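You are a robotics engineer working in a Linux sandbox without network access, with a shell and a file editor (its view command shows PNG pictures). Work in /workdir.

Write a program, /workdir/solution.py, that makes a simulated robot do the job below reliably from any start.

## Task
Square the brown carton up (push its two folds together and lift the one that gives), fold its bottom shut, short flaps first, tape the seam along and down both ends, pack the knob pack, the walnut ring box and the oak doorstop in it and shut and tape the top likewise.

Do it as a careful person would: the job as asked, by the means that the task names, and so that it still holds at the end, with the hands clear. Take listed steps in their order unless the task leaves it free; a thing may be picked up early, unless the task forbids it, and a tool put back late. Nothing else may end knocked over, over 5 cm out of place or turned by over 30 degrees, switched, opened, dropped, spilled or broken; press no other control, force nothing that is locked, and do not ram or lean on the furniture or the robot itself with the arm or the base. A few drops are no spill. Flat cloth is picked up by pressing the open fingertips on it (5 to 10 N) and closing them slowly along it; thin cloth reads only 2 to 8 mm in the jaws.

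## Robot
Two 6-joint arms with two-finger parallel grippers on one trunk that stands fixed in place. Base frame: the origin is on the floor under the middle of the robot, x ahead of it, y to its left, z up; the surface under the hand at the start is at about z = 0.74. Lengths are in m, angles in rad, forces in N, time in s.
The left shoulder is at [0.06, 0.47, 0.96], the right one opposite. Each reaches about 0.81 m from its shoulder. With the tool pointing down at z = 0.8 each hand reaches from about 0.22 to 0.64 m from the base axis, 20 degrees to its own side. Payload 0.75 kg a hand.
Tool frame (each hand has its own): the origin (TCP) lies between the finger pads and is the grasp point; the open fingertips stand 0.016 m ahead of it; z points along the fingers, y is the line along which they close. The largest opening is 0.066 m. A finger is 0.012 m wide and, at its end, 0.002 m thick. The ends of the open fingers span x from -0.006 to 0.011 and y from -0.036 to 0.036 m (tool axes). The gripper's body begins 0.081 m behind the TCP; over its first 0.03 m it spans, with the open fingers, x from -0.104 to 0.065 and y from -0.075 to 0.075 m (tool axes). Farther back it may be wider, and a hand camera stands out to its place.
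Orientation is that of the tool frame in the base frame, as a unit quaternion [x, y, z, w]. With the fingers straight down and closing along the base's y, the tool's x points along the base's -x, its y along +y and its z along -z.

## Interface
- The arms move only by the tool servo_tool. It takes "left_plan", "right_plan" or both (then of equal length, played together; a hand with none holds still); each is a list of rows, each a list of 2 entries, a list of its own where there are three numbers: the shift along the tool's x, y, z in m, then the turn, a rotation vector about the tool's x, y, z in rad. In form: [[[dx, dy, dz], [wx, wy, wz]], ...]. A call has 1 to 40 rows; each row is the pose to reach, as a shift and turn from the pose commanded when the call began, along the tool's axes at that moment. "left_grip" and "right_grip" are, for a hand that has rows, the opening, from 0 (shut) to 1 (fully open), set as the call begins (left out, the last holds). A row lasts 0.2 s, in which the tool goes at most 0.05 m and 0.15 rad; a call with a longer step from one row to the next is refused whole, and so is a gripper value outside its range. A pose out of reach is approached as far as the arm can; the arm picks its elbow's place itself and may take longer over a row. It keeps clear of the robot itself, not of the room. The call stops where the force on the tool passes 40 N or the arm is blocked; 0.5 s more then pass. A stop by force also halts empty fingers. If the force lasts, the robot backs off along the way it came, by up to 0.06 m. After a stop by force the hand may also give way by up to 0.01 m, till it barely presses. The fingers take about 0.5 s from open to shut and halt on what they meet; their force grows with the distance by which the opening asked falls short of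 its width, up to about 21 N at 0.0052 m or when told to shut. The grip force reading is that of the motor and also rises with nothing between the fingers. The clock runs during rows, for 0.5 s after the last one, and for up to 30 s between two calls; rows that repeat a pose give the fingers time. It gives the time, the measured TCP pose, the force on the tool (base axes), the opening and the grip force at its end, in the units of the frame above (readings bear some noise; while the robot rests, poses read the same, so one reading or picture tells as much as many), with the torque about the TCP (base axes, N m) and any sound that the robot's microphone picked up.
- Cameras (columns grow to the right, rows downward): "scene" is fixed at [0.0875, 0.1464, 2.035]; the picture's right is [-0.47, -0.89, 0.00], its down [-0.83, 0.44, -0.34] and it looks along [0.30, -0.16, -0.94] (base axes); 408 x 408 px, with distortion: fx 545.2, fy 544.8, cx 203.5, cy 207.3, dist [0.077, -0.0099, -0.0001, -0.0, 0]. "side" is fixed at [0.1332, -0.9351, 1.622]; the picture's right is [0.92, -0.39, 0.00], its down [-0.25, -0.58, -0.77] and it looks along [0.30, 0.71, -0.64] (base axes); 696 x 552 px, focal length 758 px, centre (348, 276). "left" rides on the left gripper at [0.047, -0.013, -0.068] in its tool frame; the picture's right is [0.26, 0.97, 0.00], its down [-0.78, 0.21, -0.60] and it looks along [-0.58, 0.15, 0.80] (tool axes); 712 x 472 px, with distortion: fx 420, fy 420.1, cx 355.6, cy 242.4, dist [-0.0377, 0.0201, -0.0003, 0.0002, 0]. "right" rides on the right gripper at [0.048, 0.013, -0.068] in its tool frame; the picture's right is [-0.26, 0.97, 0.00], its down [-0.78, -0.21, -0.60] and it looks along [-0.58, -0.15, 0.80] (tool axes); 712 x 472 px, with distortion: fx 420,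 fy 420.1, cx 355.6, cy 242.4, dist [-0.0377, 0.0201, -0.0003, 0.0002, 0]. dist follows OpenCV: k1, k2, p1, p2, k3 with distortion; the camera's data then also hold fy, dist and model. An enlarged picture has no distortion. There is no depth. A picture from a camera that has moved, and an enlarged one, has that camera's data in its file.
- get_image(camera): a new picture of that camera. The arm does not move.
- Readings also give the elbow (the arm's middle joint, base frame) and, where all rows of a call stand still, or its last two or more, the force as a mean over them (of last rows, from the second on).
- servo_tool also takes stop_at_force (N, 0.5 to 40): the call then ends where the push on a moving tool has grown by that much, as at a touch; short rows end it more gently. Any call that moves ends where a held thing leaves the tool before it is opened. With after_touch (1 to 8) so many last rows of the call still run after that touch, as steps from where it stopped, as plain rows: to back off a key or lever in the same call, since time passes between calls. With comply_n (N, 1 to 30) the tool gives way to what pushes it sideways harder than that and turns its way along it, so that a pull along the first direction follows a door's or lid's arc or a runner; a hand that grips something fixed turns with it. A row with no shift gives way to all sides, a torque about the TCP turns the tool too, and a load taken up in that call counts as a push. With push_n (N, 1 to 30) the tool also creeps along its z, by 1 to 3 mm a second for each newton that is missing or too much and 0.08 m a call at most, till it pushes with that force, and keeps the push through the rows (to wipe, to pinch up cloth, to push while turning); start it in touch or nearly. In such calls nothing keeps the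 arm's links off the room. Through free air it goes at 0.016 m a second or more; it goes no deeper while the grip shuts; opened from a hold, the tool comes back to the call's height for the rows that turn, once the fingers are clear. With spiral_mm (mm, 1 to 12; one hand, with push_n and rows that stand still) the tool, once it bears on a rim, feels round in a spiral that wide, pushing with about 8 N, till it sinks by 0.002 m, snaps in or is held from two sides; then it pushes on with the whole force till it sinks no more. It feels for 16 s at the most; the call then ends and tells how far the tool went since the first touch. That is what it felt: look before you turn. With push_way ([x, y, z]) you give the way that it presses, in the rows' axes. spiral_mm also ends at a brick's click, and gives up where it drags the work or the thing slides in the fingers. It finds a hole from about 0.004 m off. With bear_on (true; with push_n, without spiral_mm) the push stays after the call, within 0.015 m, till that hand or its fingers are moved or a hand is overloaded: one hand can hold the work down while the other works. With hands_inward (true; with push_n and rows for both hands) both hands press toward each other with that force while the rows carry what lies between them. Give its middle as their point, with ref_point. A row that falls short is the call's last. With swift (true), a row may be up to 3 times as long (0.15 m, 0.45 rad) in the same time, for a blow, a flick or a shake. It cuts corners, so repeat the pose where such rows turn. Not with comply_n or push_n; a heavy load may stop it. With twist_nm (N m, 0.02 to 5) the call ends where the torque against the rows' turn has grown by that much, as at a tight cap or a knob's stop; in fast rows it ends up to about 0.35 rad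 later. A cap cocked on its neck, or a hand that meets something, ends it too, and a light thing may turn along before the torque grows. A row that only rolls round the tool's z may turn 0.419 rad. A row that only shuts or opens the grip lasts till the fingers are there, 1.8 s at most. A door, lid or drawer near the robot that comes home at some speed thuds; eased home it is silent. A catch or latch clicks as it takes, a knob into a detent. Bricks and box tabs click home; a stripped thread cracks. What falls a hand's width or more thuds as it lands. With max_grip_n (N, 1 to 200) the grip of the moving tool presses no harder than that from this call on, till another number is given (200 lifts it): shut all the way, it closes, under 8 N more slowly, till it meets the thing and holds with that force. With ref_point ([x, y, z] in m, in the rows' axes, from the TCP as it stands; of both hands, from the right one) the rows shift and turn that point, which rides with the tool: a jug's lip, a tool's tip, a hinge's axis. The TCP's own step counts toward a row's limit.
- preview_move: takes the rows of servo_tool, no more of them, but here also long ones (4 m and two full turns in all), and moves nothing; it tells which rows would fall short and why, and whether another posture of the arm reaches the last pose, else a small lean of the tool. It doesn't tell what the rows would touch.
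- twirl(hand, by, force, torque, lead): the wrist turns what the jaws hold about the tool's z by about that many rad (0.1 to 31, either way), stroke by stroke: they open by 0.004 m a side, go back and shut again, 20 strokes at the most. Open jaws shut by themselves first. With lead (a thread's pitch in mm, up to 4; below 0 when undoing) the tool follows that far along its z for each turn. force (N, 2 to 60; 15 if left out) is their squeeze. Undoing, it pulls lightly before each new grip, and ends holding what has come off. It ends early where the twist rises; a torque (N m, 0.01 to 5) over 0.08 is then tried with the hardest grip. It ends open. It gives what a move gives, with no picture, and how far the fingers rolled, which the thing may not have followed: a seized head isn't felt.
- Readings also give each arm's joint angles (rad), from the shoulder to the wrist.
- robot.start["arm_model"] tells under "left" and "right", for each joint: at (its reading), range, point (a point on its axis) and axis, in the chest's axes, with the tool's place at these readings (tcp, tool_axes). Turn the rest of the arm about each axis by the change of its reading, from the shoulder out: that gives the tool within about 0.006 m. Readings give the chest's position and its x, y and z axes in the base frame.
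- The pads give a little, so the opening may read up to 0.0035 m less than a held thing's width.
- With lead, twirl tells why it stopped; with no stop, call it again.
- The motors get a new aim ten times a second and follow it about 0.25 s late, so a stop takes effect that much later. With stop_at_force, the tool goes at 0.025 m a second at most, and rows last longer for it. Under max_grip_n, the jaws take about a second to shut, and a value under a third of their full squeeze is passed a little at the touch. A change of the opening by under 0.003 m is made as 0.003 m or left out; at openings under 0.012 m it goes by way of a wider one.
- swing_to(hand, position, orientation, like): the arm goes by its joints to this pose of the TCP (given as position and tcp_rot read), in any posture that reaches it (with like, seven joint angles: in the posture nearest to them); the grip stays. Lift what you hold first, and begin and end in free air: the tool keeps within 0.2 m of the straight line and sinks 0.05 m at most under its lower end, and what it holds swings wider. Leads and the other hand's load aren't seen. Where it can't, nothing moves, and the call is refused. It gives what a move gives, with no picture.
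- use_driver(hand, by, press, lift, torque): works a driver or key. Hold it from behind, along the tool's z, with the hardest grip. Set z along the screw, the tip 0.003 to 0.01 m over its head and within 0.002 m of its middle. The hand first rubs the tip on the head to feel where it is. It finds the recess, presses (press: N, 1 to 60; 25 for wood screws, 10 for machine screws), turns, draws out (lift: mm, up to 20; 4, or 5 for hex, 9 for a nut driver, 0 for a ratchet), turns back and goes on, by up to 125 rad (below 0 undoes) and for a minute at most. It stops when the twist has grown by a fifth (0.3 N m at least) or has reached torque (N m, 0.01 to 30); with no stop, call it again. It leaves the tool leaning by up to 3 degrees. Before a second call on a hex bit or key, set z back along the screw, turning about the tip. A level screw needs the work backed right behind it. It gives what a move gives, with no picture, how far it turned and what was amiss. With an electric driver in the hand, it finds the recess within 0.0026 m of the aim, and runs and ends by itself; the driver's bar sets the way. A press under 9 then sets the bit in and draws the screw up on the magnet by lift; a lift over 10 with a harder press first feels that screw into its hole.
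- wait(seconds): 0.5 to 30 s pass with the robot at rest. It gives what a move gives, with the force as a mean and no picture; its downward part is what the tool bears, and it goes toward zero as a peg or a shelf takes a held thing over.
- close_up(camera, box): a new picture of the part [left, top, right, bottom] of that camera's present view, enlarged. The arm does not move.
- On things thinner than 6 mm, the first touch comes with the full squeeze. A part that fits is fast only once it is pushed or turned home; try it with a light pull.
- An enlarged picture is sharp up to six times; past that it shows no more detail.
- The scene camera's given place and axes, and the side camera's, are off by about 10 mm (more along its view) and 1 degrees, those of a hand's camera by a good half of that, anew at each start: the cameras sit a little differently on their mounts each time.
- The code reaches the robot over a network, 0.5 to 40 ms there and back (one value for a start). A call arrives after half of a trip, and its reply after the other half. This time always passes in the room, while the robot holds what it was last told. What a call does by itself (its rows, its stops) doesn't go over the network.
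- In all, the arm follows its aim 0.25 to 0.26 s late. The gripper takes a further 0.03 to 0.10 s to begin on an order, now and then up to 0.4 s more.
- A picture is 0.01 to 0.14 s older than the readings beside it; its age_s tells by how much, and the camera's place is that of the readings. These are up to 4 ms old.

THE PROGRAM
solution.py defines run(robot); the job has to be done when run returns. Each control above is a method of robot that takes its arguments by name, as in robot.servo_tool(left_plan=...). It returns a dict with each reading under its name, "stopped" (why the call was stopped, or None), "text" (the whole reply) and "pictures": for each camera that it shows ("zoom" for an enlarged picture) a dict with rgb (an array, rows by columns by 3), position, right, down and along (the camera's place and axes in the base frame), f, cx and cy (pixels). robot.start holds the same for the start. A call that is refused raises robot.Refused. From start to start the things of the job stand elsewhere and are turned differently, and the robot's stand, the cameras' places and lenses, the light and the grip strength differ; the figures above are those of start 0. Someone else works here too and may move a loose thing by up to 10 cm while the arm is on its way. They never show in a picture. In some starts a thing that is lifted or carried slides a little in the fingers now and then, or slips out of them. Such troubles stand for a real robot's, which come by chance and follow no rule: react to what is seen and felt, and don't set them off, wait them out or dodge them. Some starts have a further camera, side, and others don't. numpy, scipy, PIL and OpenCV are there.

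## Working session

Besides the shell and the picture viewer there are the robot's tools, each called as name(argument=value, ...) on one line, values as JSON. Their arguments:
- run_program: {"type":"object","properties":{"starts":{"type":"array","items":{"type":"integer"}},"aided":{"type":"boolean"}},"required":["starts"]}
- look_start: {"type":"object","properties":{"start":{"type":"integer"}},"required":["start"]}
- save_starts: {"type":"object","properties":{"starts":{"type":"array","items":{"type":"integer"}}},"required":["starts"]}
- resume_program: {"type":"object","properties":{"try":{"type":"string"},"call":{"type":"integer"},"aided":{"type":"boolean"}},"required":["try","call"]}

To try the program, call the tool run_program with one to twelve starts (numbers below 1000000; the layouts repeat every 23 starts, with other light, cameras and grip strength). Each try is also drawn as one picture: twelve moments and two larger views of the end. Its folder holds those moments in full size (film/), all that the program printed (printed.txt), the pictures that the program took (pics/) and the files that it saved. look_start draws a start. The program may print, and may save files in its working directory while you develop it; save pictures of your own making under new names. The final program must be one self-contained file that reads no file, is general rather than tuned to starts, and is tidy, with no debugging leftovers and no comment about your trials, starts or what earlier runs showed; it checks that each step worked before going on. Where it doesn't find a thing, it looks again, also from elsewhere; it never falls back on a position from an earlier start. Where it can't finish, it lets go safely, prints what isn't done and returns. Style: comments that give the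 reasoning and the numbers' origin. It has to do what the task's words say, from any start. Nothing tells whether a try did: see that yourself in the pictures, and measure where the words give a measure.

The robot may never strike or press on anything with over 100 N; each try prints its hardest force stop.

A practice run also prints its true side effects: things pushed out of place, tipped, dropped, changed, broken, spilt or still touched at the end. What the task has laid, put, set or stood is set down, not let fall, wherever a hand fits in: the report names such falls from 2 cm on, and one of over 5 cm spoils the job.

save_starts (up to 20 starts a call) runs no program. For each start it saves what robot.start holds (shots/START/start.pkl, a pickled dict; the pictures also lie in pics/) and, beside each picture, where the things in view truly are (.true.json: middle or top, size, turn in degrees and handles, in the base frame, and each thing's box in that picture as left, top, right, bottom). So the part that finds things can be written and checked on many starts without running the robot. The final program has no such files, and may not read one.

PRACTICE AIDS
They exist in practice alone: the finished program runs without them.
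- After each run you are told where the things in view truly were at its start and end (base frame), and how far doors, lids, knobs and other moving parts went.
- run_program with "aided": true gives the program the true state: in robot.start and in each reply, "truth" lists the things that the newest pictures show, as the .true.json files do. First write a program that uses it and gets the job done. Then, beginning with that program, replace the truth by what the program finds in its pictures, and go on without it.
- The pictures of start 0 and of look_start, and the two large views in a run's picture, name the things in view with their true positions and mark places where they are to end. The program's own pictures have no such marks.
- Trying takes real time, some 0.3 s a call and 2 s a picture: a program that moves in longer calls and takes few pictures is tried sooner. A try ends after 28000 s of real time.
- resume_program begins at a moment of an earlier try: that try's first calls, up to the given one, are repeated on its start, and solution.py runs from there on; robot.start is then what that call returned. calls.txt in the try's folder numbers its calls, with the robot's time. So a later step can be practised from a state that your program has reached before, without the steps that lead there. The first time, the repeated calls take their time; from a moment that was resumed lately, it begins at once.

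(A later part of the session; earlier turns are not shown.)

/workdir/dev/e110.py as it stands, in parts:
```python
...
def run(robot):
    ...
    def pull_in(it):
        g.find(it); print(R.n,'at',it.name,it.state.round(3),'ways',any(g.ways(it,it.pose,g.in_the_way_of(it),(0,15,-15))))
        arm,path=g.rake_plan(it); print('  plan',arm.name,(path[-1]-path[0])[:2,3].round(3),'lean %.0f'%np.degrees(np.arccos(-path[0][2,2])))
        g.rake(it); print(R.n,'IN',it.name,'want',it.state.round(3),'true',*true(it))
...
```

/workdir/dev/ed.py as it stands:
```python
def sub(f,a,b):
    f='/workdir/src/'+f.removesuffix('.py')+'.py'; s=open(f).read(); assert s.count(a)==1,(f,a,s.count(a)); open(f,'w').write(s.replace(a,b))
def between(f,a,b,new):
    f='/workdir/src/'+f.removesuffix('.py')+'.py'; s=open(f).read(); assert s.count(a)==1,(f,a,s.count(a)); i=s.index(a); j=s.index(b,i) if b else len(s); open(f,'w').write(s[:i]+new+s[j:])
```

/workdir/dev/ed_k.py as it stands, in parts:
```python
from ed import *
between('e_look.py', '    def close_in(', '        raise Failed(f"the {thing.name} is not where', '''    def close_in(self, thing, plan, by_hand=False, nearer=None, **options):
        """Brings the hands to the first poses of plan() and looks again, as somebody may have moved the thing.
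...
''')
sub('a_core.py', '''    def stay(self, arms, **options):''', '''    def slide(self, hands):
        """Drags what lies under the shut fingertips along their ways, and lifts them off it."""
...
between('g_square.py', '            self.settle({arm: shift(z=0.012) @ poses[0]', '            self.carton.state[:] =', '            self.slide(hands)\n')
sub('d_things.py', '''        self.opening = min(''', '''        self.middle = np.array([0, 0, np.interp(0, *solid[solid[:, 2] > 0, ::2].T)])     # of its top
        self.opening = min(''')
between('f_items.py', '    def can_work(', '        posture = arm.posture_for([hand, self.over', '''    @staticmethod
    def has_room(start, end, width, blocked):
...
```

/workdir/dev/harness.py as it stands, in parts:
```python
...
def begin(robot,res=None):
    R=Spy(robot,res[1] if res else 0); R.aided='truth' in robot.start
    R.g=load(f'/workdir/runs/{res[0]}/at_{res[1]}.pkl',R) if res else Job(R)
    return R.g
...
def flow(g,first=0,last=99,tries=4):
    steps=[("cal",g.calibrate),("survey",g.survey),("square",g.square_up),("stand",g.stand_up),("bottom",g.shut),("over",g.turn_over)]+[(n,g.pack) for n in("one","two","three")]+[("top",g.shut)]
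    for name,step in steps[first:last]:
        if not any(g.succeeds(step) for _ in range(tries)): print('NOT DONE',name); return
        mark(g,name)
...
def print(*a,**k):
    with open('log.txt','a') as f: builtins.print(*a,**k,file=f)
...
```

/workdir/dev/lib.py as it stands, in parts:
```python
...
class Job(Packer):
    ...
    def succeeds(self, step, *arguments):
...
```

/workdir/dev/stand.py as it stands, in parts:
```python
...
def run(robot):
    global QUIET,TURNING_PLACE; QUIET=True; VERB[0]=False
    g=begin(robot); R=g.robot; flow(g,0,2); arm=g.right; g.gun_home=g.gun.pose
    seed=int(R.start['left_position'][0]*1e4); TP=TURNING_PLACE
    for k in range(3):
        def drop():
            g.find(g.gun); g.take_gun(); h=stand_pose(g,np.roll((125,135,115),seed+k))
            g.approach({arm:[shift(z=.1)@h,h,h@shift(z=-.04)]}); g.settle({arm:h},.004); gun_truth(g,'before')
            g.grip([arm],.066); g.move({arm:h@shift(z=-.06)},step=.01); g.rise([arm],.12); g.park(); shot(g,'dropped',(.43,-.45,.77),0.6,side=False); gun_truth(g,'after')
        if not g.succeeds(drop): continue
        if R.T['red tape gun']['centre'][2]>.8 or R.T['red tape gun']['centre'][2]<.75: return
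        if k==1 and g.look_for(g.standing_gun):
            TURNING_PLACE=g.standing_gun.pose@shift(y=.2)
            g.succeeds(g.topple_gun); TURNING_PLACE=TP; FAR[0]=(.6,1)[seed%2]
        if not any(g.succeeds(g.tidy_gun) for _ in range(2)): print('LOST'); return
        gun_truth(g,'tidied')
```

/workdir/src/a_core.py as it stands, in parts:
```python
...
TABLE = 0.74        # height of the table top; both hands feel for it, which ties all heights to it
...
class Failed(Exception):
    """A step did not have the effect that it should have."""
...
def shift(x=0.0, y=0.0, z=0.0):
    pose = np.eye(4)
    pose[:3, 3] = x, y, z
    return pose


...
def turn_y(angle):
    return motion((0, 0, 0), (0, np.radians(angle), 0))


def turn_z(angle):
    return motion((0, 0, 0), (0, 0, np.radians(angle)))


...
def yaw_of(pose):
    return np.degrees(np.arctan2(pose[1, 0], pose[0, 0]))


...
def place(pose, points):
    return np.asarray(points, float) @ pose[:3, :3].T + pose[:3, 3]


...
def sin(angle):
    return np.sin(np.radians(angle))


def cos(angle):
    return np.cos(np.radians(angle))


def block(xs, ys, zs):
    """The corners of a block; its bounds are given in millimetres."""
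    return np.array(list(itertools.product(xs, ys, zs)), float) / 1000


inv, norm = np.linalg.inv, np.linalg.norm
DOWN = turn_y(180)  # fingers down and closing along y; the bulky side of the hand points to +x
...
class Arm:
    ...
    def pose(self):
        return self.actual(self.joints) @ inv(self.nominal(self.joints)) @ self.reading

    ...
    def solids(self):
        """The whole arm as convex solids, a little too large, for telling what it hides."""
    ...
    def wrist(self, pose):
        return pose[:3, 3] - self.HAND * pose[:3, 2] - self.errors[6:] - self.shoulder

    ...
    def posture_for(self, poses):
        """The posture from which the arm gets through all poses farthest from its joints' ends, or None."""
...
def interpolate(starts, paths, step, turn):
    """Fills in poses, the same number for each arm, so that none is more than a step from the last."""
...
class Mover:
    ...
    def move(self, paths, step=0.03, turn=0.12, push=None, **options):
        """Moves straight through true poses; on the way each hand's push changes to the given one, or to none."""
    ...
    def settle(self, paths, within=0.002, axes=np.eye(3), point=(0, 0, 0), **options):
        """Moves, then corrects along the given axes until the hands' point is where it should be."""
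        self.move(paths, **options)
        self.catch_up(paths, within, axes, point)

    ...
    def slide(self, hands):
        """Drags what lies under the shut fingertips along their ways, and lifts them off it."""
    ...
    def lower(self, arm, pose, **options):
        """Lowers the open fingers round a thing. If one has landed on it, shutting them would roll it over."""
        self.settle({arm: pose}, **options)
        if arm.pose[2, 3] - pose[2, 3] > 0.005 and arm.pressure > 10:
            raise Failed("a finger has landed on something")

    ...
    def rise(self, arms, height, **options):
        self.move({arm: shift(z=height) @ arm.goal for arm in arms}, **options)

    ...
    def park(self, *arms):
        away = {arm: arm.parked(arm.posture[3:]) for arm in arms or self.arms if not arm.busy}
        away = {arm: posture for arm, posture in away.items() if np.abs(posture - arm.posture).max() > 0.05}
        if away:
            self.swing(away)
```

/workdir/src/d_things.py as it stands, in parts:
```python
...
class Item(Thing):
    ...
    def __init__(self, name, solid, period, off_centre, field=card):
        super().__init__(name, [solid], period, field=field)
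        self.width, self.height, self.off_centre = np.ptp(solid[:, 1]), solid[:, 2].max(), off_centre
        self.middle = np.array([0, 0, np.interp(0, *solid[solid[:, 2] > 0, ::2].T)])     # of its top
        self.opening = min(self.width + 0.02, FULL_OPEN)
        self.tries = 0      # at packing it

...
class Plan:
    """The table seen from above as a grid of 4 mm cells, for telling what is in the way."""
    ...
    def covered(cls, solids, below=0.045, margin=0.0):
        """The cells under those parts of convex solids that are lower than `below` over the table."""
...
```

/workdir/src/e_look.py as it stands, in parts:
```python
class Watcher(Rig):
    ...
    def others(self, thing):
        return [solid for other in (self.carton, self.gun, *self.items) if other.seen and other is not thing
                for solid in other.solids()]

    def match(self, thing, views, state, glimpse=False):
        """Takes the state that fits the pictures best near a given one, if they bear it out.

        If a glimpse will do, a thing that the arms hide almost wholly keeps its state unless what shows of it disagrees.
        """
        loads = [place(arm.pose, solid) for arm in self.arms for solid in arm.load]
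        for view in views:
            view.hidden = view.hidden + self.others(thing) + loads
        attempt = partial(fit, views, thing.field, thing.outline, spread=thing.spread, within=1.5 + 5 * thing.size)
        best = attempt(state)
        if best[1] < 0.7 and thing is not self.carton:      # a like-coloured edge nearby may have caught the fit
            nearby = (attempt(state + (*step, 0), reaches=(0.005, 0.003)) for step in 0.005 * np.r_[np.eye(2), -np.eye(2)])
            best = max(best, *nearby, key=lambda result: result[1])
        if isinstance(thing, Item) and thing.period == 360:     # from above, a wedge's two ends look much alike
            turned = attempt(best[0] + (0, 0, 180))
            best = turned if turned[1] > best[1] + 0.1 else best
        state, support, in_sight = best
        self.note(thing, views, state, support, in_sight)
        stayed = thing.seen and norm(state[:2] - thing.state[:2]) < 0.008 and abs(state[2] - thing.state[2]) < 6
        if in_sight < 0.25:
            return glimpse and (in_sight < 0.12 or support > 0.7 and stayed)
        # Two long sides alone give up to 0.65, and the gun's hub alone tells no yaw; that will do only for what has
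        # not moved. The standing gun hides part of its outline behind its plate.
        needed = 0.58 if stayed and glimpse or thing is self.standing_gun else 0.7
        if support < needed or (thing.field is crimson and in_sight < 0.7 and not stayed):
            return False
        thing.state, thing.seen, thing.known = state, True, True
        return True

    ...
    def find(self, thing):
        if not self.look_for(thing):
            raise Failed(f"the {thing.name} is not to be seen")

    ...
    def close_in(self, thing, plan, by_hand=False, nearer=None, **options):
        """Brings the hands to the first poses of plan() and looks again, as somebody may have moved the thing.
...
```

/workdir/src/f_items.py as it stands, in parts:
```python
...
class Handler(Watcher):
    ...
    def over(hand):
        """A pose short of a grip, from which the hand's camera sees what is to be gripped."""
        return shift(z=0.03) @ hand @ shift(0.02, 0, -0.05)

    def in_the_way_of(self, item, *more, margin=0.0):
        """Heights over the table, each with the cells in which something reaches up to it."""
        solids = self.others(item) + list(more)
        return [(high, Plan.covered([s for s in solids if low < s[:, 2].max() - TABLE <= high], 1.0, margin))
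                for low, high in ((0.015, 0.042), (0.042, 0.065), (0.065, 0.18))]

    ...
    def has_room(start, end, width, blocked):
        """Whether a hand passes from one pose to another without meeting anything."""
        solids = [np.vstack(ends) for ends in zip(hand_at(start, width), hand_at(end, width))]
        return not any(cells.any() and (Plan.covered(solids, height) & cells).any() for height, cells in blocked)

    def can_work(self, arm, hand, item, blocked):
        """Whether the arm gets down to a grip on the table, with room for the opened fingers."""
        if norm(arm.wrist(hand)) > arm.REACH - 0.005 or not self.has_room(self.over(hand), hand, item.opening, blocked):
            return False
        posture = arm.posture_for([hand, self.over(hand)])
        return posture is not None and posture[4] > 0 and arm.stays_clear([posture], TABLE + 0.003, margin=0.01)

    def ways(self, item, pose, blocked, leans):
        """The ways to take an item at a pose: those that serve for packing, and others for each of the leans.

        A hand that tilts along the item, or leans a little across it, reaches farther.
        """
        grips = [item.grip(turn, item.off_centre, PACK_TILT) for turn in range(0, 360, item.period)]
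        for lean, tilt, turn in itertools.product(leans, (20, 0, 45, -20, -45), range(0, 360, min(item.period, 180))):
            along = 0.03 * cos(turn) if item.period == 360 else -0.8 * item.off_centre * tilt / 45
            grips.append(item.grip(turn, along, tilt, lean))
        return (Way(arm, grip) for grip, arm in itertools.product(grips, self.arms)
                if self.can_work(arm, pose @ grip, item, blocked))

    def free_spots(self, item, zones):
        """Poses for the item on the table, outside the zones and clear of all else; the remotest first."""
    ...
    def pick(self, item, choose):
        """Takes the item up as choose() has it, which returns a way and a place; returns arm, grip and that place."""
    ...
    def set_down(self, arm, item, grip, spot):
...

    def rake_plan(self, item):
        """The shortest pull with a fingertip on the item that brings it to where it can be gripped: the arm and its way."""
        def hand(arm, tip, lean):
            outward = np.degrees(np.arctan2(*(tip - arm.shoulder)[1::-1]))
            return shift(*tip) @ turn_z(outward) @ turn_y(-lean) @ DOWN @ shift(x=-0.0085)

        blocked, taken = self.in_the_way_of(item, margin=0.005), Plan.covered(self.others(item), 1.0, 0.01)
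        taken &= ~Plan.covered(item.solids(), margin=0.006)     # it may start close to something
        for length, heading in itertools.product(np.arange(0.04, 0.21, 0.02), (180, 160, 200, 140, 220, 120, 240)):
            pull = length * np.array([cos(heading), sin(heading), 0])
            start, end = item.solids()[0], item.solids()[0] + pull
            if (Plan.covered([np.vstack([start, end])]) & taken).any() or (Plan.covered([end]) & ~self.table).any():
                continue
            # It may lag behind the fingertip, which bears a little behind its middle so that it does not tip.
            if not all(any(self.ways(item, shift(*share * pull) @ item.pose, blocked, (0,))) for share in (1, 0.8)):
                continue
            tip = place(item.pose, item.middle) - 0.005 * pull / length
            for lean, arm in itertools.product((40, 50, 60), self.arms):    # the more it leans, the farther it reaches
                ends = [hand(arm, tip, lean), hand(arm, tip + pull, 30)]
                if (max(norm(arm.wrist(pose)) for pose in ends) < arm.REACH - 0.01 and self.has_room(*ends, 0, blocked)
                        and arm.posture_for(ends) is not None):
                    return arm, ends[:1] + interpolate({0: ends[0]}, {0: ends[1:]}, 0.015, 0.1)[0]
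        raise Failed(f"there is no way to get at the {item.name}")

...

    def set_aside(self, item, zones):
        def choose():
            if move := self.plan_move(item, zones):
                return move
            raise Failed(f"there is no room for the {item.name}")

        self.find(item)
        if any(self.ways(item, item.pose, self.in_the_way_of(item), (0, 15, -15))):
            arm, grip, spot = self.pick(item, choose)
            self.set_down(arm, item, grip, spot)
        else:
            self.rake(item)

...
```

run_program(starts=[14,20,0,17,11,15], aided=true)

```text
start 14: the program ran to its end; ended at 523 s after 282 calls; force stops 0; side effects: none; picture: runs/111_start14/film.png
truly, at the start (base frame, m): brown carton middle [0.424, -0.128, 0.742], turned -81.0 degrees; knob pack middle [0.612, 0.048, 0.756], turned -90.0 degrees; brown carton inside top [0.382, -0.135, 0.808], turned -81.0 degrees; walnut ring box middle [0.373, 0.04, 0.759], turned -61.0 degrees; oak doorstop middle [0.467, 0.191, 0.757], turned 178.0 degrees; brown carton back wall middle [0.444, -0.257, 0.75], turned to 178.0 degrees (shut 90.0, open 0.0); brown carton back bottom flap middle [0.363, -0.269, 0.75], turned to 0.0 degrees (shut 90.0, open 0.0); brown carton back top flap middle [0.524, -0.244, 0.75], turned to 0.0 degrees (shut 90.0, open 0.0); brown carton front bottom flap middle [0.343, -0.141, 0.742], turned to 0.0 degrees (shut 90.0, open 0.0); brown carton left wall middle [0.419, -0.099, 0.748], turned to 2.0 degrees (shut 90.0, open 0.0); brown carton left bottom flap middle [0.343, -0.11, 0.748], turned to 0.0 degrees (shut 90.0, open 0.0); brown carton front top flap middle [0.504, -0.116, 0.742], turned to 0.0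 degrees (shut 90.0, open 0.0); brown carton left top flap middle [0.496, -0.087, 0.748], turned to 0.0 degrees (shut 90.0, open 0.0); red tape gun middle [0.498, -0.439, 0.769], turned 15.0 degrees; carton leaflet middle [0.819, -0.155, 0.873], turned -90.0 degrees
truly, at the end (base frame, m): knob pack middle [0.541, 0.108, 0.756], turned 0.0 degrees; brown carton inside top [0.382, -0.135, 0.808], turned -81.0 degrees; walnut ring box middle [0.595, -0.152, 0.759], turned -90.0 degrees; oak doorstop middle [0.558, 0.212, 0.757], turned 0.0 degrees
truly, parts that move: brown carton back wall turns from 90 (shut) to 0 (open) degrees: 178 at the start, 178 to 178 on the way, 178 at the end; brown carton back bottom flap turns from 90 (shut) to 0 (open) degrees: 0 at the start, 0 to 0 on the way, 0 at the end; brown carton back top flap turns from 90 (shut) to 0 (open) degrees: 0 at the start, 0 to 0 on the way, 0 at the end; brown carton front bottom flap turns from 90 (shut) to 0 (open) degrees: 0 at the start, 0 to 0 on the way, 0 at the end; brown carton left wall turns from 90 (shut) to 0 (open) degrees: 2 at the start, 2 to 2 on the way, 2 at the end; brown carton left bottom flap turns from 90 (shut) to 0 (open) degrees: 0 at the start, 0 to 0 on the way, 0 at the end; brown carton front top flap turns from 90 (shut) to 0 (open) degrees: 0 at the start, 0 to 0 on the way, 0 at the end; brown carton left top flap turns from 90 (shut) to 0 (open) degrees: 0 at the start, 0 to 0 on the way, 0 at the end

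start 20: the program ran to its end; ended at 435 s after 244 calls; force stops 0; side effects: parcel doorstop on the floor; picture: runs/111_start20/film.png
truly, at the start (base frame, m): brown carton middle [0.44, -0.14, 0.742], turned -90.0 degrees; knob pack middle [0.612, -0.049, 0.756], turned 121.0 degrees; brown carton inside top [0.398, -0.14, 0.808], turned -90.0 degrees; walnut ring box middle [0.323, 0.123, 0.759], turned 63.0 degrees; oak doorstop middle [0.546, 0.146, 0.757], turned 141.0 degrees; brown carton left bottom flap middle [0.363, -0.11, 0.748], turned to 0.0 degrees (shut 90.0, open 0.0); brown carton front bottom flap middle [0.359, -0.14, 0.742], turned to 0.0 degrees (shut 90.0, open 0.0); brown carton back bottom flap middle [0.359, -0.27, 0.75], turned to 0.0 degrees (shut 90.0, open 0.0); brown carton right bottom flap middle [0.362, -0.3, 0.744], turned to -0.0 degrees (shut 90.0, open 0.0); brown carton left wall middle [0.44, -0.11, 0.748], turned to 2.0 degrees (shut 90.0, open 0.0); brown carton back wall middle [0.44, -0.27, 0.75], turned to 178.0 degrees (shut 90.0, open 0.0); brown carton right wall middle [0.44, -0.3, 0.744], turned to 2.0 degrees (shut 90.0, open 0.0); brown carton left top flap middle [0.517, -0.11, 0.748], turned to 0.0 degrees (shut 90.0, open 0.0); brown carton front top flap middle [0.521, -0.14, 0.742], turned to 0.0 degrees (shut 90.0, open 0.0); brown carton back top flap middle [0.521, -0.27, 0.75], turned to 0.0 degrees (shut 90.0, open 0.0); brown carton right top flap middle [0.517, -0.3, 0.744], turned to -0.0 degrees (shut 90.0, open 0.0)
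truly, at the end (base frame, m): brown carton middle [0.438, -0.141, 0.742], turned -90.0 degrees; knob pack middle [0.353, 0.044, 0.756], turned 31.0 degrees; brown carton inside top [0.396, -0.141, 0.808], turned -90.0 degrees; walnut ring box middle [0.618, -0.405, 0.759], turned 30.0 degrees; oak doorstop middle [0.482, 0.488, 0.019], turned 93.0 degrees; red tape gun middle [0.484, -0.511, 0.769], turned 10.0 degrees
truly, parts that move: brown carton left bottom flap turns from 90 (shut) to 0 (open) degrees: 0 at the start, 0 to 0 on the way, 0 at the end; brown carton front bottom flap turns from 90 (shut) to 0 (open) degrees: 0 at the start, 0 to 0 on the way, 0 at the end; brown carton back bottom flap turns from 90 (shut) to 0 (open) degrees: 0 at the start, 0 to 0 on the way, 0 at the end; brown carton right bottom flap turns from 90 (shut) to 0 (open) degrees: -0 at the start, -0 to -0 on the way, -0 at the end; brown carton left wall turns from 90 (shut) to 0 (open) degrees: 2 at the start, 2 to 2 on the way, 2 at the end; brown carton back wall turns from 90 (shut) to 0 (open) degrees: 178 at the start, 178 to 178 on the way, 178 at the end; brown carton right wall turns from 90 (shut) to 0 (open) degrees: 2 at the start, 2 to 2 on the way, 2 at the end; brown carton left top flap turns from 90 (shut) to 0 (open) degrees: 0 at the start, 0 to 0 on the way, 0 at the end

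start 0: the program ran to its end; ended at 442 s after 251 calls; force stops 0; side effects: none; picture: runs/111_start0/film.png
truly, at the start (base frame, m): brown carton middle [0.391, -0.112, 0.742], turned -2.0 degrees; knob pack middle [0.325, 0.195, 0.756], turned -173.0 degrees; brown carton inside top [0.39, -0.154, 0.808], turned -2.0 degrees; walnut ring box middle [0.596, 0.178, 0.759], turned -127.0 degrees; oak doorstop middle [0.393, 0.102, 0.757], turned 30.0 degrees; brown carton left bottom flap middle [0.359, -0.188, 0.748], turned to 0.0 degrees (shut 90.0, open 0.0); brown carton front bottom flap middle [0.388, -0.193, 0.742], turned to 0.0 degrees (shut 90.0, open 0.0); brown carton left wall middle [0.361, -0.111, 0.748], turned to 2.0 degrees (shut 90.0, open 0.0); brown carton back bottom flap middle [0.518, -0.197, 0.75], turned to 0.0 degrees (shut 90.0, open 0.0); brown carton left top flap middle [0.364, -0.033, 0.748], turned to 0.0 degrees (shut 90.0, open 0.0); brown carton back wall middle [0.521, -0.116, 0.75], turned to 178.0 degrees (shut 90.0, open 0.0); brown carton front top flap middle [0.394, -0.03, 0.742], turned to 0.0 degrees (shut 90.0, open 0.0); brown carton right bottom flap middle [0.549, -0.194, 0.744], turned to -0.0 degrees (shut 90.0, open 0.0); brown carton back top flap middle [0.524, -0.035, 0.75], turned to 0.0 degrees (shut 90.0, open 0.0); red tape gun middle [0.455, -0.46, 0.769], turned 14.0 degrees; carton leaflet middle [0.754, -0.148, 0.873], turned -90.0 degrees
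truly, at the end (base frame, m): brown carton middle [0.391, -0.112, 0.742], turned -2.0 degrees; knob pack middle [0.333, 0.17, 0.756], turned 60.0 degrees; brown carton inside top [0.39, -0.154, 0.808], turned -2.0 degrees; walnut ring box middle [0.578, 0.184, 0.759], turned -150.0 degrees; oak doorstop middle [0.452, 0.205, 0.757], turned -178.0 degrees; red tape gun middle [0.455, -0.46, 0.769], turned 14.0 degrees
truly, parts that move: brown carton left bottom flap turns from 90 (shut) to 0 (open) degrees: 0 at the start, 0 to 0 on the way, 0 at the end; brown carton front bottom flap turns from 90 (shut) to 0 (open) degrees: 0 at the start, 0 to 0 on the way, 0 at the end; brown carton left wall turns from 90 (shut) to 0 (open) degrees: 2 at the start, 2 to 2 on the way, 2 at the end; brown carton back bottom flap turns from 90 (shut) to 0 (open) degrees: 0 at the start, 0 to 0 on the way, 0 at the end; brown carton left top flap turns from 90 (shut) to 0 (open) degrees: 0 at the start, 0 to 0 on the way, 0 at the end; brown carton back wall turns from 90 (shut) to 0 (open) degrees: 178 at the start, 178 to 178 on the way, 178 at the end; brown carton front top flap turns from 90 (shut) to 0 (open) degrees: 0 at the start, 0 to 0 on the way, 0 at the end; brown carton right bottom flap turns from 90 (shut) to 0 (open) degrees: -0 at the start, -0 to -0 on the way, -0 at the end

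start 17: the program ran to its end; ended at 464 s after 258 calls; force stops 0; side effects: none; picture: runs/111_start17/film.png
truly, at the start (base frame, m): brown carton middle [0.412, -0.168, 0.742], turned -92.0 degrees; knob pack middle [0.593, -0.142, 0.756], turned 108.0 degrees; brown carton inside top [0.37, -0.167, 0.808], turned -92.0 degrees; walnut ring box middle [0.308, 0.076, 0.759], turned 121.0 degrees; oak doorstop middle [0.498, 0.006, 0.757], turned -101.0 degrees; brown carton right top flap middle [0.482, -0.331, 0.744], turned to -0.0 degrees (shut 90.0, open 0.0); brown carton back top flap middle [0.488, -0.302, 0.75], turned to 0.0 degrees (shut 90.0, open 0.0); red tape gun middle [0.468, -0.485, 0.769], turned 1.0 degrees; brown carton right wall middle [0.405, -0.328, 0.744], turned to 2.0 degrees (shut 90.0, open 0.0); brown carton back wall middle [0.406, -0.298, 0.75], turned to 178.0 degrees (shut 90.0, open 0.0); brown carton right bottom flap middle [0.328, -0.325, 0.744], turned to -0.0 degrees (shut 90.0, open 0.0); brown carton back bottom flap middle [0.325, -0.295, 0.75], turned to 0.0 degrees (shut 90.0, open 0.0); brown carton front top flap middle [0.493, -0.172, 0.742], turned to 0.0 degrees (shut 90.0, open 0.0); brown carton left top flap middle [0.49, -0.142, 0.748], turned to 0.0 degrees (shut 90.0, open 0.0); carton leaflet middle [0.75, -0.249, 0.873], turned -89.0 degrees; brown carton left wall middle [0.413, -0.138, 0.748], turned to 2.0 degrees (shut 90.0, open 0.0)
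truly, at the end (base frame, m): brown carton middle [0.412, -0.168, 0.742], turned -92.0 degrees; knob pack middle [0.598, -0.353, 0.756], turned 60.0 degrees; brown carton inside top [0.37, -0.167, 0.808], turned -92.0 degrees; walnut ring box middle [0.581, -0.254, 0.759], turned 34.0 degrees; oak doorstop middle [0.347, 0.002, 0.757], turned -3.0 degrees
truly, parts that move: brown carton right top flap turns from 90 (shut) to 0 (open) degrees: -0 at the start, -0 to -0 on the way, -0 at the end; brown carton back top flap turns from 90 (shut) to 0 (open) degrees: 0 at the start, 0 to 0 on the way, 0 at the end; brown carton right wall turns from 90 (shut) to 0 (open) degrees: 2 at the start, 2 to 2 on the way, 2 at the end; brown carton back wall turns from 90 (shut) to 0 (open) degrees: 178 at the start, 178 to 178 on the way, 178 at the end; brown carton right bottom flap turns from 90 (shut) to 0 (open) degrees: -0 at the start, -0 to -0 on the way, -0 at the end; brown carton back bottom flap turns from 90 (shut) to 0 (open) degrees: 0 at the start, 0 to 0 on the way, 0 at the end; brown carton front top flap turns from 90 (shut) to 0 (open) degrees: 0 at the start, 0 to 0 on the way, 0 at the end; brown carton left top flap turns from 90 (shut) to 0 (open) degrees: 0 at the start, 0 to 0 on the way, 0 at the end

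start 11: the program ran to its end; ended at 484 s after 248 calls; force stops 0; side effects: none; picture: runs/111_start11/film.png
truly, at the start (base frame, m): brown carton middle [0.413, -0.073, 0.742], turned -68.0 degrees; knob pack middle [0.596, 0.124, 0.756], turned -99.0 degrees; brown carton inside top [0.374, -0.089, 0.808], turned -68.0 degrees; walnut ring box middle [0.349, 0.153, 0.759], turned 140.0 degrees; oak doorstop middle [0.467, 0.135, 0.757], turned -4.0 degrees; brown carton left bottom flap middle [0.33, -0.074, 0.748], turned to 0.0 degrees (shut 90.0, open 0.0); brown carton front bottom flap middle [0.337, -0.104, 0.742], turned to 0.0 degrees (shut 90.0, open 0.0); brown carton left wall middle [0.402, -0.045, 0.748], turned to 2.0 degrees (shut 90.0, open 0.0); brown carton back bottom flap middle [0.386, -0.224, 0.75], turned to 0.0 degrees (shut 90.0, open 0.0); brown carton back wall middle [0.461, -0.194, 0.75], turned to 178.0 degrees (shut 90.0, open 0.0); brown carton right bottom flap middle [0.401, -0.251, 0.744], turned to -0.0 degrees (shut 90.0, open 0.0); brown carton left top flap middle [0.473, -0.017, 0.748], turned to 0.0 degrees (shut 90.0, open 0.0); brown carton right wall middle [0.473, -0.222, 0.744], turned to 2.0 degrees (shut 90.0, open 0.0); brown carton front top flap middle [0.488, -0.043, 0.742], turned to 0.0 degrees (shut 90.0, open 0.0); brown carton back top flap middle [0.537, -0.164, 0.75], turned to 0.0 degrees (shut 90.0, open 0.0); brown carton right top flap middle [0.544, -0.193, 0.744], turned to -0.0 degrees (shut 90.0, open 0.0)
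truly, at the end (base frame, m): brown carton middle [0.413, -0.073, 0.742], turned -68.0 degrees; knob pack middle [0.553, 0.212, 0.756], turned 1.0 degrees; brown carton inside top [0.374, -0.089, 0.808], turned -68.0 degrees; walnut ring box middle [0.597, -0.294, 0.759], turned 32.0 degrees; oak doorstop middle [0.548, 0.104, 0.757], turned -64.0 degrees
truly, parts that move: brown carton left bottom flap turns from 90 (shut) to 0 (open) degrees: 0 at the start, 0 to 0 on the way, 0 at the end; brown carton front bottom flap turns from 90 (shut) to 0 (open) degrees: 0 at the start, 0 to 0 on the way, 0 at the end; brown carton left wall turns from 90 (shut) to 0 (open) degrees: 2 at the start, 2 to 2 on the way, 2 at the end; brown carton back bottom flap turns from 90 (shut) to 0 (open) degrees: 0 at the start, 0 to 0 on the way, 0 at the end; brown carton back wall turns from 90 (shut) to 0 (open) degrees: 178 at the start, 178 to 178 on the way, 178 at the end; brown carton right bottom flap turns from 90 (shut) to 0 (open) degrees: -0 at the start, -0 to -0 on the way, -0 at the end; brown carton left top flap turns from 90 (shut) to 0 (open) degrees: 0 at the start, 0 to 0 on the way, 0 at the end; brown carton right wall turns from 90 (shut) to 0 (open) degrees: 2 at the start, 2 to 2 on the way, 2 at the end

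start 15: the program ran to its end; ended at 444 s after 229 calls; force stops 0; side effects: none; picture: runs/111_start15/film.png
truly, at the start (base frame, m): brown carton middle [0.475, -0.118, 0.742], turned -103.0 degrees; knob pack middle [0.572, 0.123, 0.756], turned 60.0 degrees; brown carton inside top [0.434, -0.109, 0.808], turned -103.0 degrees; walnut ring box middle [0.322, 0.053, 0.759], turned 0.0 degrees; oak doorstop middle [0.476, 0.123, 0.757], turned -94.0 degrees; brown carton back bottom flap middle [0.368, -0.228, 0.75], turned to 0.0 degrees (shut 90.0, open 0.0); brown carton front bottom flap middle [0.396, -0.101, 0.742], turned to 0.0 degrees (shut 90.0, open 0.0); brown carton left bottom flap middle [0.406, -0.072, 0.748], turned to 0.0 degrees (shut 90.0, open 0.0); brown carton back wall middle [0.447, -0.245, 0.75], turned to 178.0 degrees (shut 90.0, open 0.0); brown carton left wall middle [0.482, -0.089, 0.748], turned to 2.0 degrees (shut 90.0, open 0.0); brown carton back top flap middle [0.526, -0.263, 0.75], turned to 0.0 degrees (shut 90.0, open 0.0); brown carton left top flap middle [0.557, -0.106, 0.748], turned to 0.0 degrees (shut 90.0, open 0.0); brown carton front top flap middle [0.555, -0.136, 0.742], turned to 0.0 degrees (shut 90.0, open 0.0); red tape gun middle [0.466, -0.438, 0.769], turned 18.0 degrees
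truly, at the end (base frame, m): brown carton middle [0.475, -0.118, 0.742], turned -103.0 degrees; knob pack middle [0.574, 0.188, 0.756], turned 119.0 degrees; brown carton inside top [0.434, -0.109, 0.808], turned -103.0 degrees; walnut ring box middle [0.317, -0.378, 0.759], turned -150.0 degrees; oak doorstop middle [0.451, 0.197, 0.757], turned -150.0 degrees
truly, parts that move: brown carton back bottom flap turns from 90 (shut) to 0 (open) degrees: 0 at the start, 0 to 0 on the way, 0 at the end; brown carton front bottom flap turns from 90 (shut) to 0 (open) degrees: 0 at the start, 0 to 0 on the way, 0 at the end; brown carton left bottom flap turns from 90 (shut) to 0 (open) degrees: 0 at the start, 0 to 0 on the way, 0 at the end; brown carton back wall turns from 90 (shut) to 0 (open) degrees: 178 at the start, 178 to 178 on the way, 178 at the end; brown carton left wall turns from 90 (shut) to 0 (open) degrees: 2 at the start, 2 to 2 on the way, 2 at the end; brown carton back top flap turns from 90 (shut) to 0 (open) degrees: 0 at the start, 0 to 0 on the way, 0 at the end; brown carton left top flap turns from 90 (shut) to 0 (open) degrees: 0 at the start, 0 to 0 on the way, 0 at the end; brown carton front top flap turns from 90 (shut) to 0 (open) degrees: 0 at the start, 0 to 0 on the way, 0 at the end
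```

```bash
cd /workdir; for s in 14 20 0 17 11 15; do echo == $s; grep -E "OUT|IN |at |plan|FAIL|late|no push|STOP|SOUND|Trouble|foot|Error" runs/111_start$s/log.txt | cut -c1-170; done
```

```text
== 14
foot 0.7260000000000001 far 0.6682142802103436
no push knob pack
106 at knob pack [  0.616   0.052 -89.342] ways True
  plan left [-0.039 -0.001] lean 40
124 IN knob pack want [  0.577   0.051 -89.949] true [0.567 0.058 0.756] -91.0 0
138 hold seat [-1  0 -2 -2 -1  1] 0.99 ['0.048', '0.000']
140 hold seat [ 0  0 -3 -1 -1  1] 0.97 ['0.048', '0.000']
164 OUT oak doorstop want [   0.651    0.194 -181.917] true [0.469 0.19  0.757] 178.0 0
170 at oak doorstop [   0.474    0.194 -181.946] ways True
  plan left [-0.039 -0.001] lean 40
189 IN oak doorstop want [   0.434    0.193 -182.036] true [0.369 0.187 0.757] -178.0 0
208 hold seat [-11   0  -3   0  -3   0] 0.92 ['0.037', '0.000']
210 hold seat [ 3  0 -2  0  1 -1] 1.00 ['0.037', '0.000']
232 OUT walnut ring box want [ 0.471  0.043 28.957] true [0.461 0.045 0.759] -54.0 0
234 at walnut ring box [ 0.466  0.048 35.766] ways True
  plan left [-0.04  -0.001] lean 40
253 IN walnut ring box want [ 0.426  0.047 35.809] true [0.42  0.052 0.759] -57.0 0
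269 hold seat [ 1  0 -1  0 -2  1] 0.98 ['0.000', '0.053']
271 hold seat [ 0  0  0  0 -2  1] 0.98 ['0.000', '0.053']
== 20
foot 0.676 far 0.6762390018102704
no push knob pack
107 at knob pack [  0.606  -0.049 -58.962] ways True
  plan right [-0.03   0.027] lean 40
119 IN knob pack want [  0.575  -0.023 -58.966] true [ 0.572 -0.031  0.756] 124.0 0
130 hold seat [-2  0  2  0 -3  0] 0.90 ['0.048', '0.000']
132 hold seat [-3  0  2  1 -2  0] 1.00 ['0.048', '0.000']
152 OUT oak doorstop want [  0.601   0.146 141.609] true [0.546 0.146 0.757] 141.0 0
156 at oak doorstop [  0.54    0.146 141.602] ways True
  plan left [-0.037 -0.014] lean 40
168 IN oak doorstop want [  0.503   0.132 141.602] true [0.482 0.488 0.019] 93.0 90
190 FAIL set_aside>find : the oak doorstop is not to be seen
Trouble: the oak doorstop is not to be seen
205 FAIL push_out>park>swing : the left arm ended in another posture
Trouble: the left arm ended in another posture
212 at walnut ring box [  0.338   0.126 -24.888] ways True
212 FAIL pull_in>rake_plan : there is no way to get at the walnut ring box
Trouble: there is no way to get at the walnut ring box
233 hold seat [ 0  0 -1  0 -1  0] 1.00 ['0.000', '0.053']
235 hold seat [ 0  0  0  0 -4  0] 0.90 ['0.000', '0.053']
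== 0
86 FAIL survey>feel_table : something has been put where the table was to be felt
Trouble: something has been put where the table was to be felt
foot 0.669 far 0.6561167830604542
no push walnut ring box
136 at walnut ring box [  0.593   0.183 -36.692] ways True
  plan left [-0.039 -0.001] lean 40
148 IN walnut ring box want [  0.553   0.182 -36.692] true [0.551 0.187 0.759] -128.0 0
161 hold seat [-1  0  2  0 -1  0] 0.98 ['0.053', '0.000']
163 hold seat [-1  0  2  0 -1  0] 1.00 ['0.053', '0.000']
183 OUT oak doorstop want [ 0.594  0.062 25.425] true [0.592 0.059 0.757] 31.0 0
185 at oak doorstop [ 0.591  0.063 31.968] ways False
  plan left [-0.075  0.027] lean 40
200 IN oak doorstop want [ 0.516  0.089 31.35 ] true [0.569 0.08  0.757] 26.0 0
217 hold seat [-3 -1  6 -1  0 -2] 0.88 ['0.038', '0.000']
219 hold seat [-4  0  5  0  0 -2] 0.88 ['0.038', '0.000']
no push knob pack
226 at knob pack [0.323 0.195 8.088] ways True
226 FAIL pull_in>rake_plan : there is no way to get at the knob pack
Trouble: there is no way to get at the knob pack
242 hold seat [-3  0  3  0 -2 -1] 0.78 ['0.048', '0.000']
244 hold seat [-1 -1  2  0 -2 -1] 0.76 ['0.048', '0.000']
== 17
foot 0.665 far 0.6666522059723355
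no push knob pack
112 at knob pack [  0.601  -0.136 -71.598] ways True
112 FAIL pull_in>rake_plan : there is no way to get at the knob pack
Trouble: there is no way to get at the knob pack
130 hold seat [ 4 -1 -4  0 -2  0] 0.68 ['0.000', '0.051']
132 hold seat [ 2 -2 -3 -1  0  0] 0.92 ['0.000', '0.051']
151 OUT oak doorstop want [   0.59     0.012 -100.47 ] true [ 0.569 -0.005  0.757] -108.0 0
153 at oak doorstop [   0.576    0.001 -107.616] ways True
  plan left [-0.04  -0.001] lean 40
167 IN oak doorstop want [   0.537    0.001 -107.594] true [ 0.531 -0.004  0.757] -104.0 0
180 hold seat [ 2 -2 -4 -1  0  0] 1.00 ['0.000', '0.038']
182 hold seat [ 1 -1 -4 -1  1  0] 1.00 ['0.000', '0.038']
209 OUT walnut ring box want [ 0.59   0.079 31.717] true [0.578 0.077 0.759] 140.0 0
211 at walnut ring box [ 0.584  0.082 50.432] ways True
  plan left [-0.039 -0.001] lean 40
226 IN walnut ring box want [ 0.545  0.082 50.493] true [0.534 0.086 0.759] 139.0 0
242 hold seat [-1  0 -1  0 -1 -1] 0.97 ['0.000', '0.053']
244 hold seat [ 0 -1 -2  0 -1 -1] 0.70 ['0.000', '0.053']
== 11
foot 0.669 far 0.6569969425522572
no push knob pack
108 at knob pack [ 0.601  0.116 80.516] ways True
  plan left [-0.03   0.025] lean 40
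120 IN knob pack want [ 0.571  0.142 80.297] true [0.558 0.149 0.756] -99.0 0
135 hold seat [ 2 -1  6  0 -1 -1] 1.00 ['0.048', '0.000']
137 hold seat [ 2  1  6 -1  0 -1] 0.99 ['0.048', '0.000']
157 OUT oak doorstop want [ 0.594  0.129 -4.828] true [0.59  0.135 0.757] 2.0 0
159 at oak doorstop [0.595 0.126 2.07 ] ways True
  plan left [-0.039 -0.001] lean 40
171 IN oak doorstop want [0.556 0.126 2.07 ] true [0.579 0.136 0.757] 2.0 0
185 hold seat [ 2  0 -2 -2  2  6] 0.98 ['0.037', '0.000']
188 hold seat [ 2  1  0 -2  2  6] 0.92 ['0.037', '0.000']
211 OUT walnut ring box want [  0.454   0.146 -40.911] true [0.447 0.155 0.759] 147.0 0
213 at walnut ring box [  0.452   0.148 -33.207] ways True
  plan left [-0.04  -0.001] lean 40
225 IN walnut ring box want [  0.413   0.147 -33.207] true [0.406 0.161 0.759] 145.0 0
236 hold seat [ 0  0  1 -1 -2  0] 0.87 ['0.000', '0.053']
238 hold seat [-1  0  2  1 -2  0] 0.89 ['0.000', '0.053']
== 15
foot 0.665 far 0.6439763531666584
no push knob pack
106 at knob pack [ 0.574  0.126 60.023] ways True
106 FAIL pull_in>rake_plan : there is no way to get at the knob pack
Trouble: there is no way to get at the knob pack
121 hold seat [-2  0  1 -1  0  1] 0.93 ['0.051', '0.000']
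123 hold seat [-3  0  2 -1 -2  1] 0.87 ['0.051', '0.000']
141 OUT oak doorstop want [  0.57    0.066 -93.593] true [0.568 0.061 0.757] -95.0 0
143 at oak doorstop [  0.57    0.064 -95.116] ways True
  plan left [-0.04  -0.001] lean 40
157 IN oak doorstop want [  0.531   0.063 -95.116] true [0.535 0.051 0.757] -92.0 0
169 hold seat [ 3  1  1  0 -1  0] 0.93 ['0.037', '0.000']
171 hold seat [1 1 2 0 0 0] 0.99 ['0.037', '0.000']
195 OUT walnut ring box want [0.59  0.055 0.174] true [0.579 0.057 0.759] 18.0 0
197 at walnut ring box [ 0.581  0.061 18.484] ways True
  plan left [-0.04  -0.001] lean 40
209 IN walnut ring box want [ 0.542  0.06  18.484] true [0.536 0.065 0.759] 16.0 0
221 hold seat [ 0 -1  1  0  2  1] 0.97 ['0.000', '0.053']
223 hold seat [0 0 1 0 1 1] 0.99 ['0.000', '0.053']
```

```bash
cd /workdir; sed -n 143,168p runs/111_start20/trace.txt | cut -c1-130; echo; sed -n 171,189p runs/111_start14/trace.txt | cut -c1-130; echo;  sed -n 186,200p runs/111_start0/trace.txt | cut -c1-130; grep -h "late" runs/111_*/log.txt | wc -l; sed -n 196,206p runs/111_start20/trace.txt | cut -c1-130
```

```text
143 servo swing<approach l [540 145 824] c[6 -3 12] F[-4 3 1] w0
144 servo settle<slide l [545 143 778] c[6 -4 11] F[-4 3 1] w0
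145 servo press<slide l [548 140 767] c[-2 2 -3] F[-1 0 8] w0
146 servo press<slide l [578 142 759] c[4 1 4] F[-3 1 5] w0
147 servo press<slide l [602 146 749] c[8 -3 14] F[-6 4 4] w0
148 servo slide<push_out l [606 142 748] c[8 -2 14] F[-6 3 2] w0
149 servo slide<push_out l [595 149 742] c[5 -2 20] F[7 -4 -2] w0
150 servo rise<slide l [599 148 816] c[8 -5 32] F[0 0 -3] w0
151 servo push_out<wrapped l [545 146 824] c[1 -4 23] F[6 -4 -2] w0
152 servo swing<park l [328 692 1122] c[-3 0 6] F[4 1 2] w0
153 get_i true<push_out
154 close zoom<close_view
155 close zoom<look_for
156 close zoom<close_view
157 servo swing<approach l [507 134 825] c[6 -5 11] F[-4 4 1] w0
158 close zoom<close_view
159 servo settle<nearer l [553 140 796] c[3 -1 8] F[0 -1 2] w0
160 servo catch_up<settle l [550 143 791] c[4 -1 9] F[1 -1 1] w0
161 close zoom<close_view
162 servo settle<slide l [550 143 779] c[4 0 8] F[0 0 2] w0
163 servo press<slide l [550 143 768] c[-3 4 -6] F[0 0 10] w0
164 servo press<slide l [505 139 749] c[6 -6 12] F[-3 2 1] w0 [doorstop [484 251 652] 171 t87]
165 servo slide<rake l [512 131 750] c[6 -7 11] F[-3 4 2] w0 [doorstop [482 488 20] 93 t90]
166 servo slide<rake l [502 138 743] c[5 -3 19] F[4 -4 -2] w0
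167 servo rise<slide l [505 136 818] c[7 -6 26] F[1 -1 -4] w0
168 servo swing<park l [332 696 1133] c[-2 0 7] F[3 1 0] w0

171 servo swing<approach l [440 195 828] c[5 -5 9] F[-3 2 1] w0
172 close zoom<close_view
173 servo settle<nearer l [483 185 792] c[5 -1 8] F[-2 2 1] w0
174 servo catch_up<settle l [487 191 792] c[5 0 8] F[-1 0 1] w0
175 close zoom<close_view
176 servo settle<slide l [488 190 782] c[3 0 5] F[0 0 2] w0
177 servo catch_up<settle l [487 191 780] c[1 -1 4] F[2 0 3] w0
178 servo press<slide l [483 194 760] c[-2 -1 2] F[1 -1 3] w0 [doorstop [441 191 757] 178 t0]
179 servo press<slide l [484 194 760] c[-3 -1 0] F[0 0 5] w0
180 servo press<slide l [484 194 760] c[-3 -1 -1] F[-1 0 4] w0
181 servo press<slide l [484 194 760] c[-3 0 -2] F[0 0 6] w0
182 servo press<slide l [440 196 747] c[2 -4 11] F[3 -2 -2] w0 [doorstop [373 187 757] -179 t0]
183 servo press<slide l [440 196 747] c[2 -4 7] F[2 0 -1] w0
184 servo press<slide l [441 196 746] c[1 -3 5] F[-1 -1 1] w0
185 servo press<slide l [441 195 745] c[1 -3 3] F[0 1 3] w0
186 servo slide<rake l [443 195 744] c[2 -7 4] F[-6 6 9] w0
187 servo slide<rake l [443 194 744] c[-4 -1 4] F[5 -1 2] w0
188 servo rise<slide l [438 196 822] c[7 -7 18] F[0 1 -2] w0
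189 servo swing<park l [344 707 1169] c[-4 2 7] F[2 1 0] w0

186 servo swing<approach l [521 89 824] c[5 -5 12] F[-4 3 1] w0
187 close zoom<close_view
188 servo settle<nearer l [598 55 788] c[8 -3 16] F[-6 5 2] w0
189 servo catch_up<settle l [600 57 790] c[8 -2 18] F[-5 3 0] w0
190 close zoom<close_view
191 servo settle<slide l [601 56 781] c[8 -2 14] F[-5 4 3] w0
192 servo press<slide l [602 56 769] c[1 4 -5] F[-4 3 9] w0
193 servo press<slide l [566 71 763] c[-1 2 3] F[5 -5 6] w0 [doorstop [580 70 757] 29 t0]
194 servo press<slide l [523 92 746] c[5 -6 22] F[5 -3 -2] w0 [doorstop [569 81 757] 26 t0]
195 servo press<slide l [523 92 745] c[5 -6 18] F[2 -2 0] w0
196 servo press<slide l [525 91 746] c[3 -5 12] F[0 0 2] w0
197 servo slide<rake l [523 87 745] c[5 -7 13] F[-4 4 2] w0
198 servo slide<rake l [518 91 744] c[2 -3 14] F[6 -6 0] w0
199 servo rise<slide l [518 92 823] c[7 -8 29] F[1 -1 -2] w0
200 servo swing<park l [328 694 1113] c[-4 1 6] F[3 2 2] w0
0
196 servo swing<approach l [318 124 844] c[4 -7 8] F[-2 3 1] w0
197 servo settle<slide l [325 113 798] c[0 -3 4] F[1 1 2] w0
198 servo catch_up<settle l [323 115 795] c[0 -2 3] F[0 0 2] w0
199 servo press<slide l [321 116 782] c[-2 1 -3] F[0 1 9] w0
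200 servo press<slide l [340 113 783] c[2 6 -4] F[-1 -1 8] w0 [box [340 114 759] 64 t0]
201 servo slide<push_out l [343 114 783] c[4 8 -3] F[-2 0 9] w0
202 servo slide<push_out l [344 115 784] c[-3 8 -5] F[2 -4 6] w0
203 servo rise<slide l [345 122 846] c[4 -8 16] F[0 1 -3] w0
204 servo push_out<wrapped l [319 118 845] c[4 -7 16] F[1 1 -4] w0
205 servo swing<park l [348 704 1177] c[-2 1 8] F[3 1 0] w0
206 close zoom<shot
```

```bash
cd /workdir/dev; cat > ed_l.py <<'EOF'
from ed import *
sub('d_things.py', '''        self.middle = np.array([0, 0, np.interp(0, *solid[solid[:, 2] > 0, ::2].T)])     # of its top
''', '''        self.wedge = period == 360
''')
sub('e_look.py', 'isinstance(thing, Item) and thing.period == 360: ', 'isinstance(thing, Item) and thing.wedge: ')
sub('f_items.py', 'if item.period == 360 else', 'if item.wedge else')
between('f_items.py', '    def rake_plan(', '    def set_aside(', '''    def pulls(self, item, blocked):
        """The shifts toward the robot that bring an item to where it can be gripped, the shortest first."""
        start = item.solids()[0]
        taken = Plan.covered(self.others(item), 1.0, 0.01) & ~Plan.covered([start], margin=0.006)
        for length, heading in itertools.product(np.arange(0.04, 0.21, 0.02), (180, 160, 200, 140, 220, 120, 240)):
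            pull = length * np.array([cos(heading), sin(heading), 0])
            if (Plan.covered([np.vstack([start, start + pull])]) & taken | Plan.covered([start + pull]) & ~self.table).any():
                continue
            if all(any(self.ways(item, shift(*share * pull) @ item.pose, blocked, (0,))) for share in (1, 0.8)):    # it may lag
                yield pull

    def rake_plan(self, item):
        """An arm, and the way on which its shut fingertips draw an item in.

        They bear on a flat top, a little behind its middle so that it does not tip. The wedge would shoot away
        from under them, so they reach over it and hook its far side.
        """
        def hand(arm, tip, lean):
            outward = np.degrees(np.arctan2(*(tip - arm.shoulder)[1::-1]))
            return shift(*tip) @ turn_z(outward) @ turn_y(-lean) @ DOWN @ shift(x=-0.0085)

        blocked = self.in_the_way_of(item, margin=0.005)
        for pull in self.pulls(item, blocked):
            way = pull / norm(pull)
            if item.wedge and abs(way @ item.pose[:3, 1]) < 0.8:
                continue
            tip = place(item.pose, (0.008, 0, 0.009)) - 0.046 * way if item.wedge else place(item.pose, (0, 0, item.height))
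            for lean, arm in itertools.product((40, 46) if item.wedge else (40, 46, 52, 57), self.arms):
                ends = [hand(arm, tip - 0.005 * way, lean), hand(arm, tip + pull + item.wedge * 0.015 * way, 30)]
                # With the wrist nearer than 0.46 m, so flat a hand would be in line with the forearm.
                if (all(0.46 < norm(arm.wrist(pose)) < arm.REACH - 0.01 for pose in ends)
                        and self.has_room(*ends, 0, blocked) and arm.posture_for(ends) is not None):
                    return arm, ends[:1] + interpolate({0: ends[0]}, {0: ends[1:]}, 0.015, 0.1)[0]
        raise Failed(f"there is no way to get at the {item.name}")

    def rake(self, item):
        """Draws in an item that no grip gets at. The hand goes out to it in a straight line, as the leaflets are near."""
        def plan():
            chosen[:] = arm, path = self.rake_plan(item)
            return {arm: [shift(z=0.07) @ path[-1], shift(z=0.05) @ path[0], *path]}

        def nearer():
            arm, path = chosen
            self.settle({arm: [shift(z=high) @ path[0] for high in (0.05, 0.03)]}, within=0.004)

        chosen = []
        self.close_in(item, plan, nearer=nearer, grip=0.0)
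        arm, path = chosen
        if item.wedge:
            self.lower(arm, path[0], step=0.008, within=0.003)
            self.move({arm: path}, step=0.01)
            self.rise([arm], 0.07)
        else:
            self.slide({arm: path})
        item.state[:2] += (path[-1] - path[0])[:2, 3]
        self.park(arm)

''')
sub('a_core.py', '"""Lowers the open fingers round a thing. If one has landed on it, shutting them would roll it over."""', '"""Lowers the fingers beside a thing. If one has landed on it, going on would roll it over."""')
EOF
PYTHONPATH=. python3 ed_l.py; cat > e112.py <<'EOF'
@guarded
def run(robot):
    g=begin(robot); flow(g,0,2); R=g.robot
    def true(it):
        R.get_image(camera='scene'); t=R.T[it.name]; return np.round(t['centre'],3),t['yaw'],t.get('tilt')
    rng=np.random.default_rng(int(R.start['left_position'][0]*1e4))
    def far(p): return min(norm(p[:2,3]-a.shoulder[:2]) for a in g.arms)
    def put_far(it):
        g.find(it); now=g.in_the_way_of(it); ways=list(g.ways(it,it.pose,now,(0,15,-15)))
        spots=[s for s in g.free_spots(it,[]) if far(s)>.58]; rng.shuffle(spots); s0=it.state.copy()
        for want in (False,True):
          for s in spots[:150]:
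            way=next((w for w in ways if g.can_work(w.arm,s@w.grip,it,now)),None)
            if way is None: continue
            it.state=np.r_[s[:2,3],yaw_of(s)]
            try: g.rake_plan(it); ok=want or not any(g.ways(it,it.pose,now,(0,)))
            except Failed: ok=False
            it.state=s0.copy()
            if ok:
                arm,grip,spot=g.pick(it,lambda:(way,s)); g.set_down(arm,it,grip,spot); print(R.n,'OUT',it.name,'d %.3f'%far(s),'true',*true(it)); return
        print('no spot')
    def pull_in(it):
        g.find(it)
        arm,path=g.rake_plan(it); print('  plan',arm.name,it.state.round(3),(path[-1]-path[0])[:2,3].round(3),'lean %.0f'%np.degrees(np.arccos(-path[0][2,2])))
        g.rake(it); print(R.n,'IN',it.name,'want',it.state.round(3),'true',*true(it))
    for it in sorted(g.items,key=lambda it:it.wedge)[:2]:
        g.succeeds(g.set_aside,it,[Plan.covered([block((300,700),(-200,120),(0,10))+(0,0,TABLE)])])
    for _ in range(3):
        g.succeeds(put_far,g.items[1]); g.succeeds(pull_in,g.items[1])
EOF
cd ..; dev/build.sh dev/e112.py
```

```text
(no output)
```

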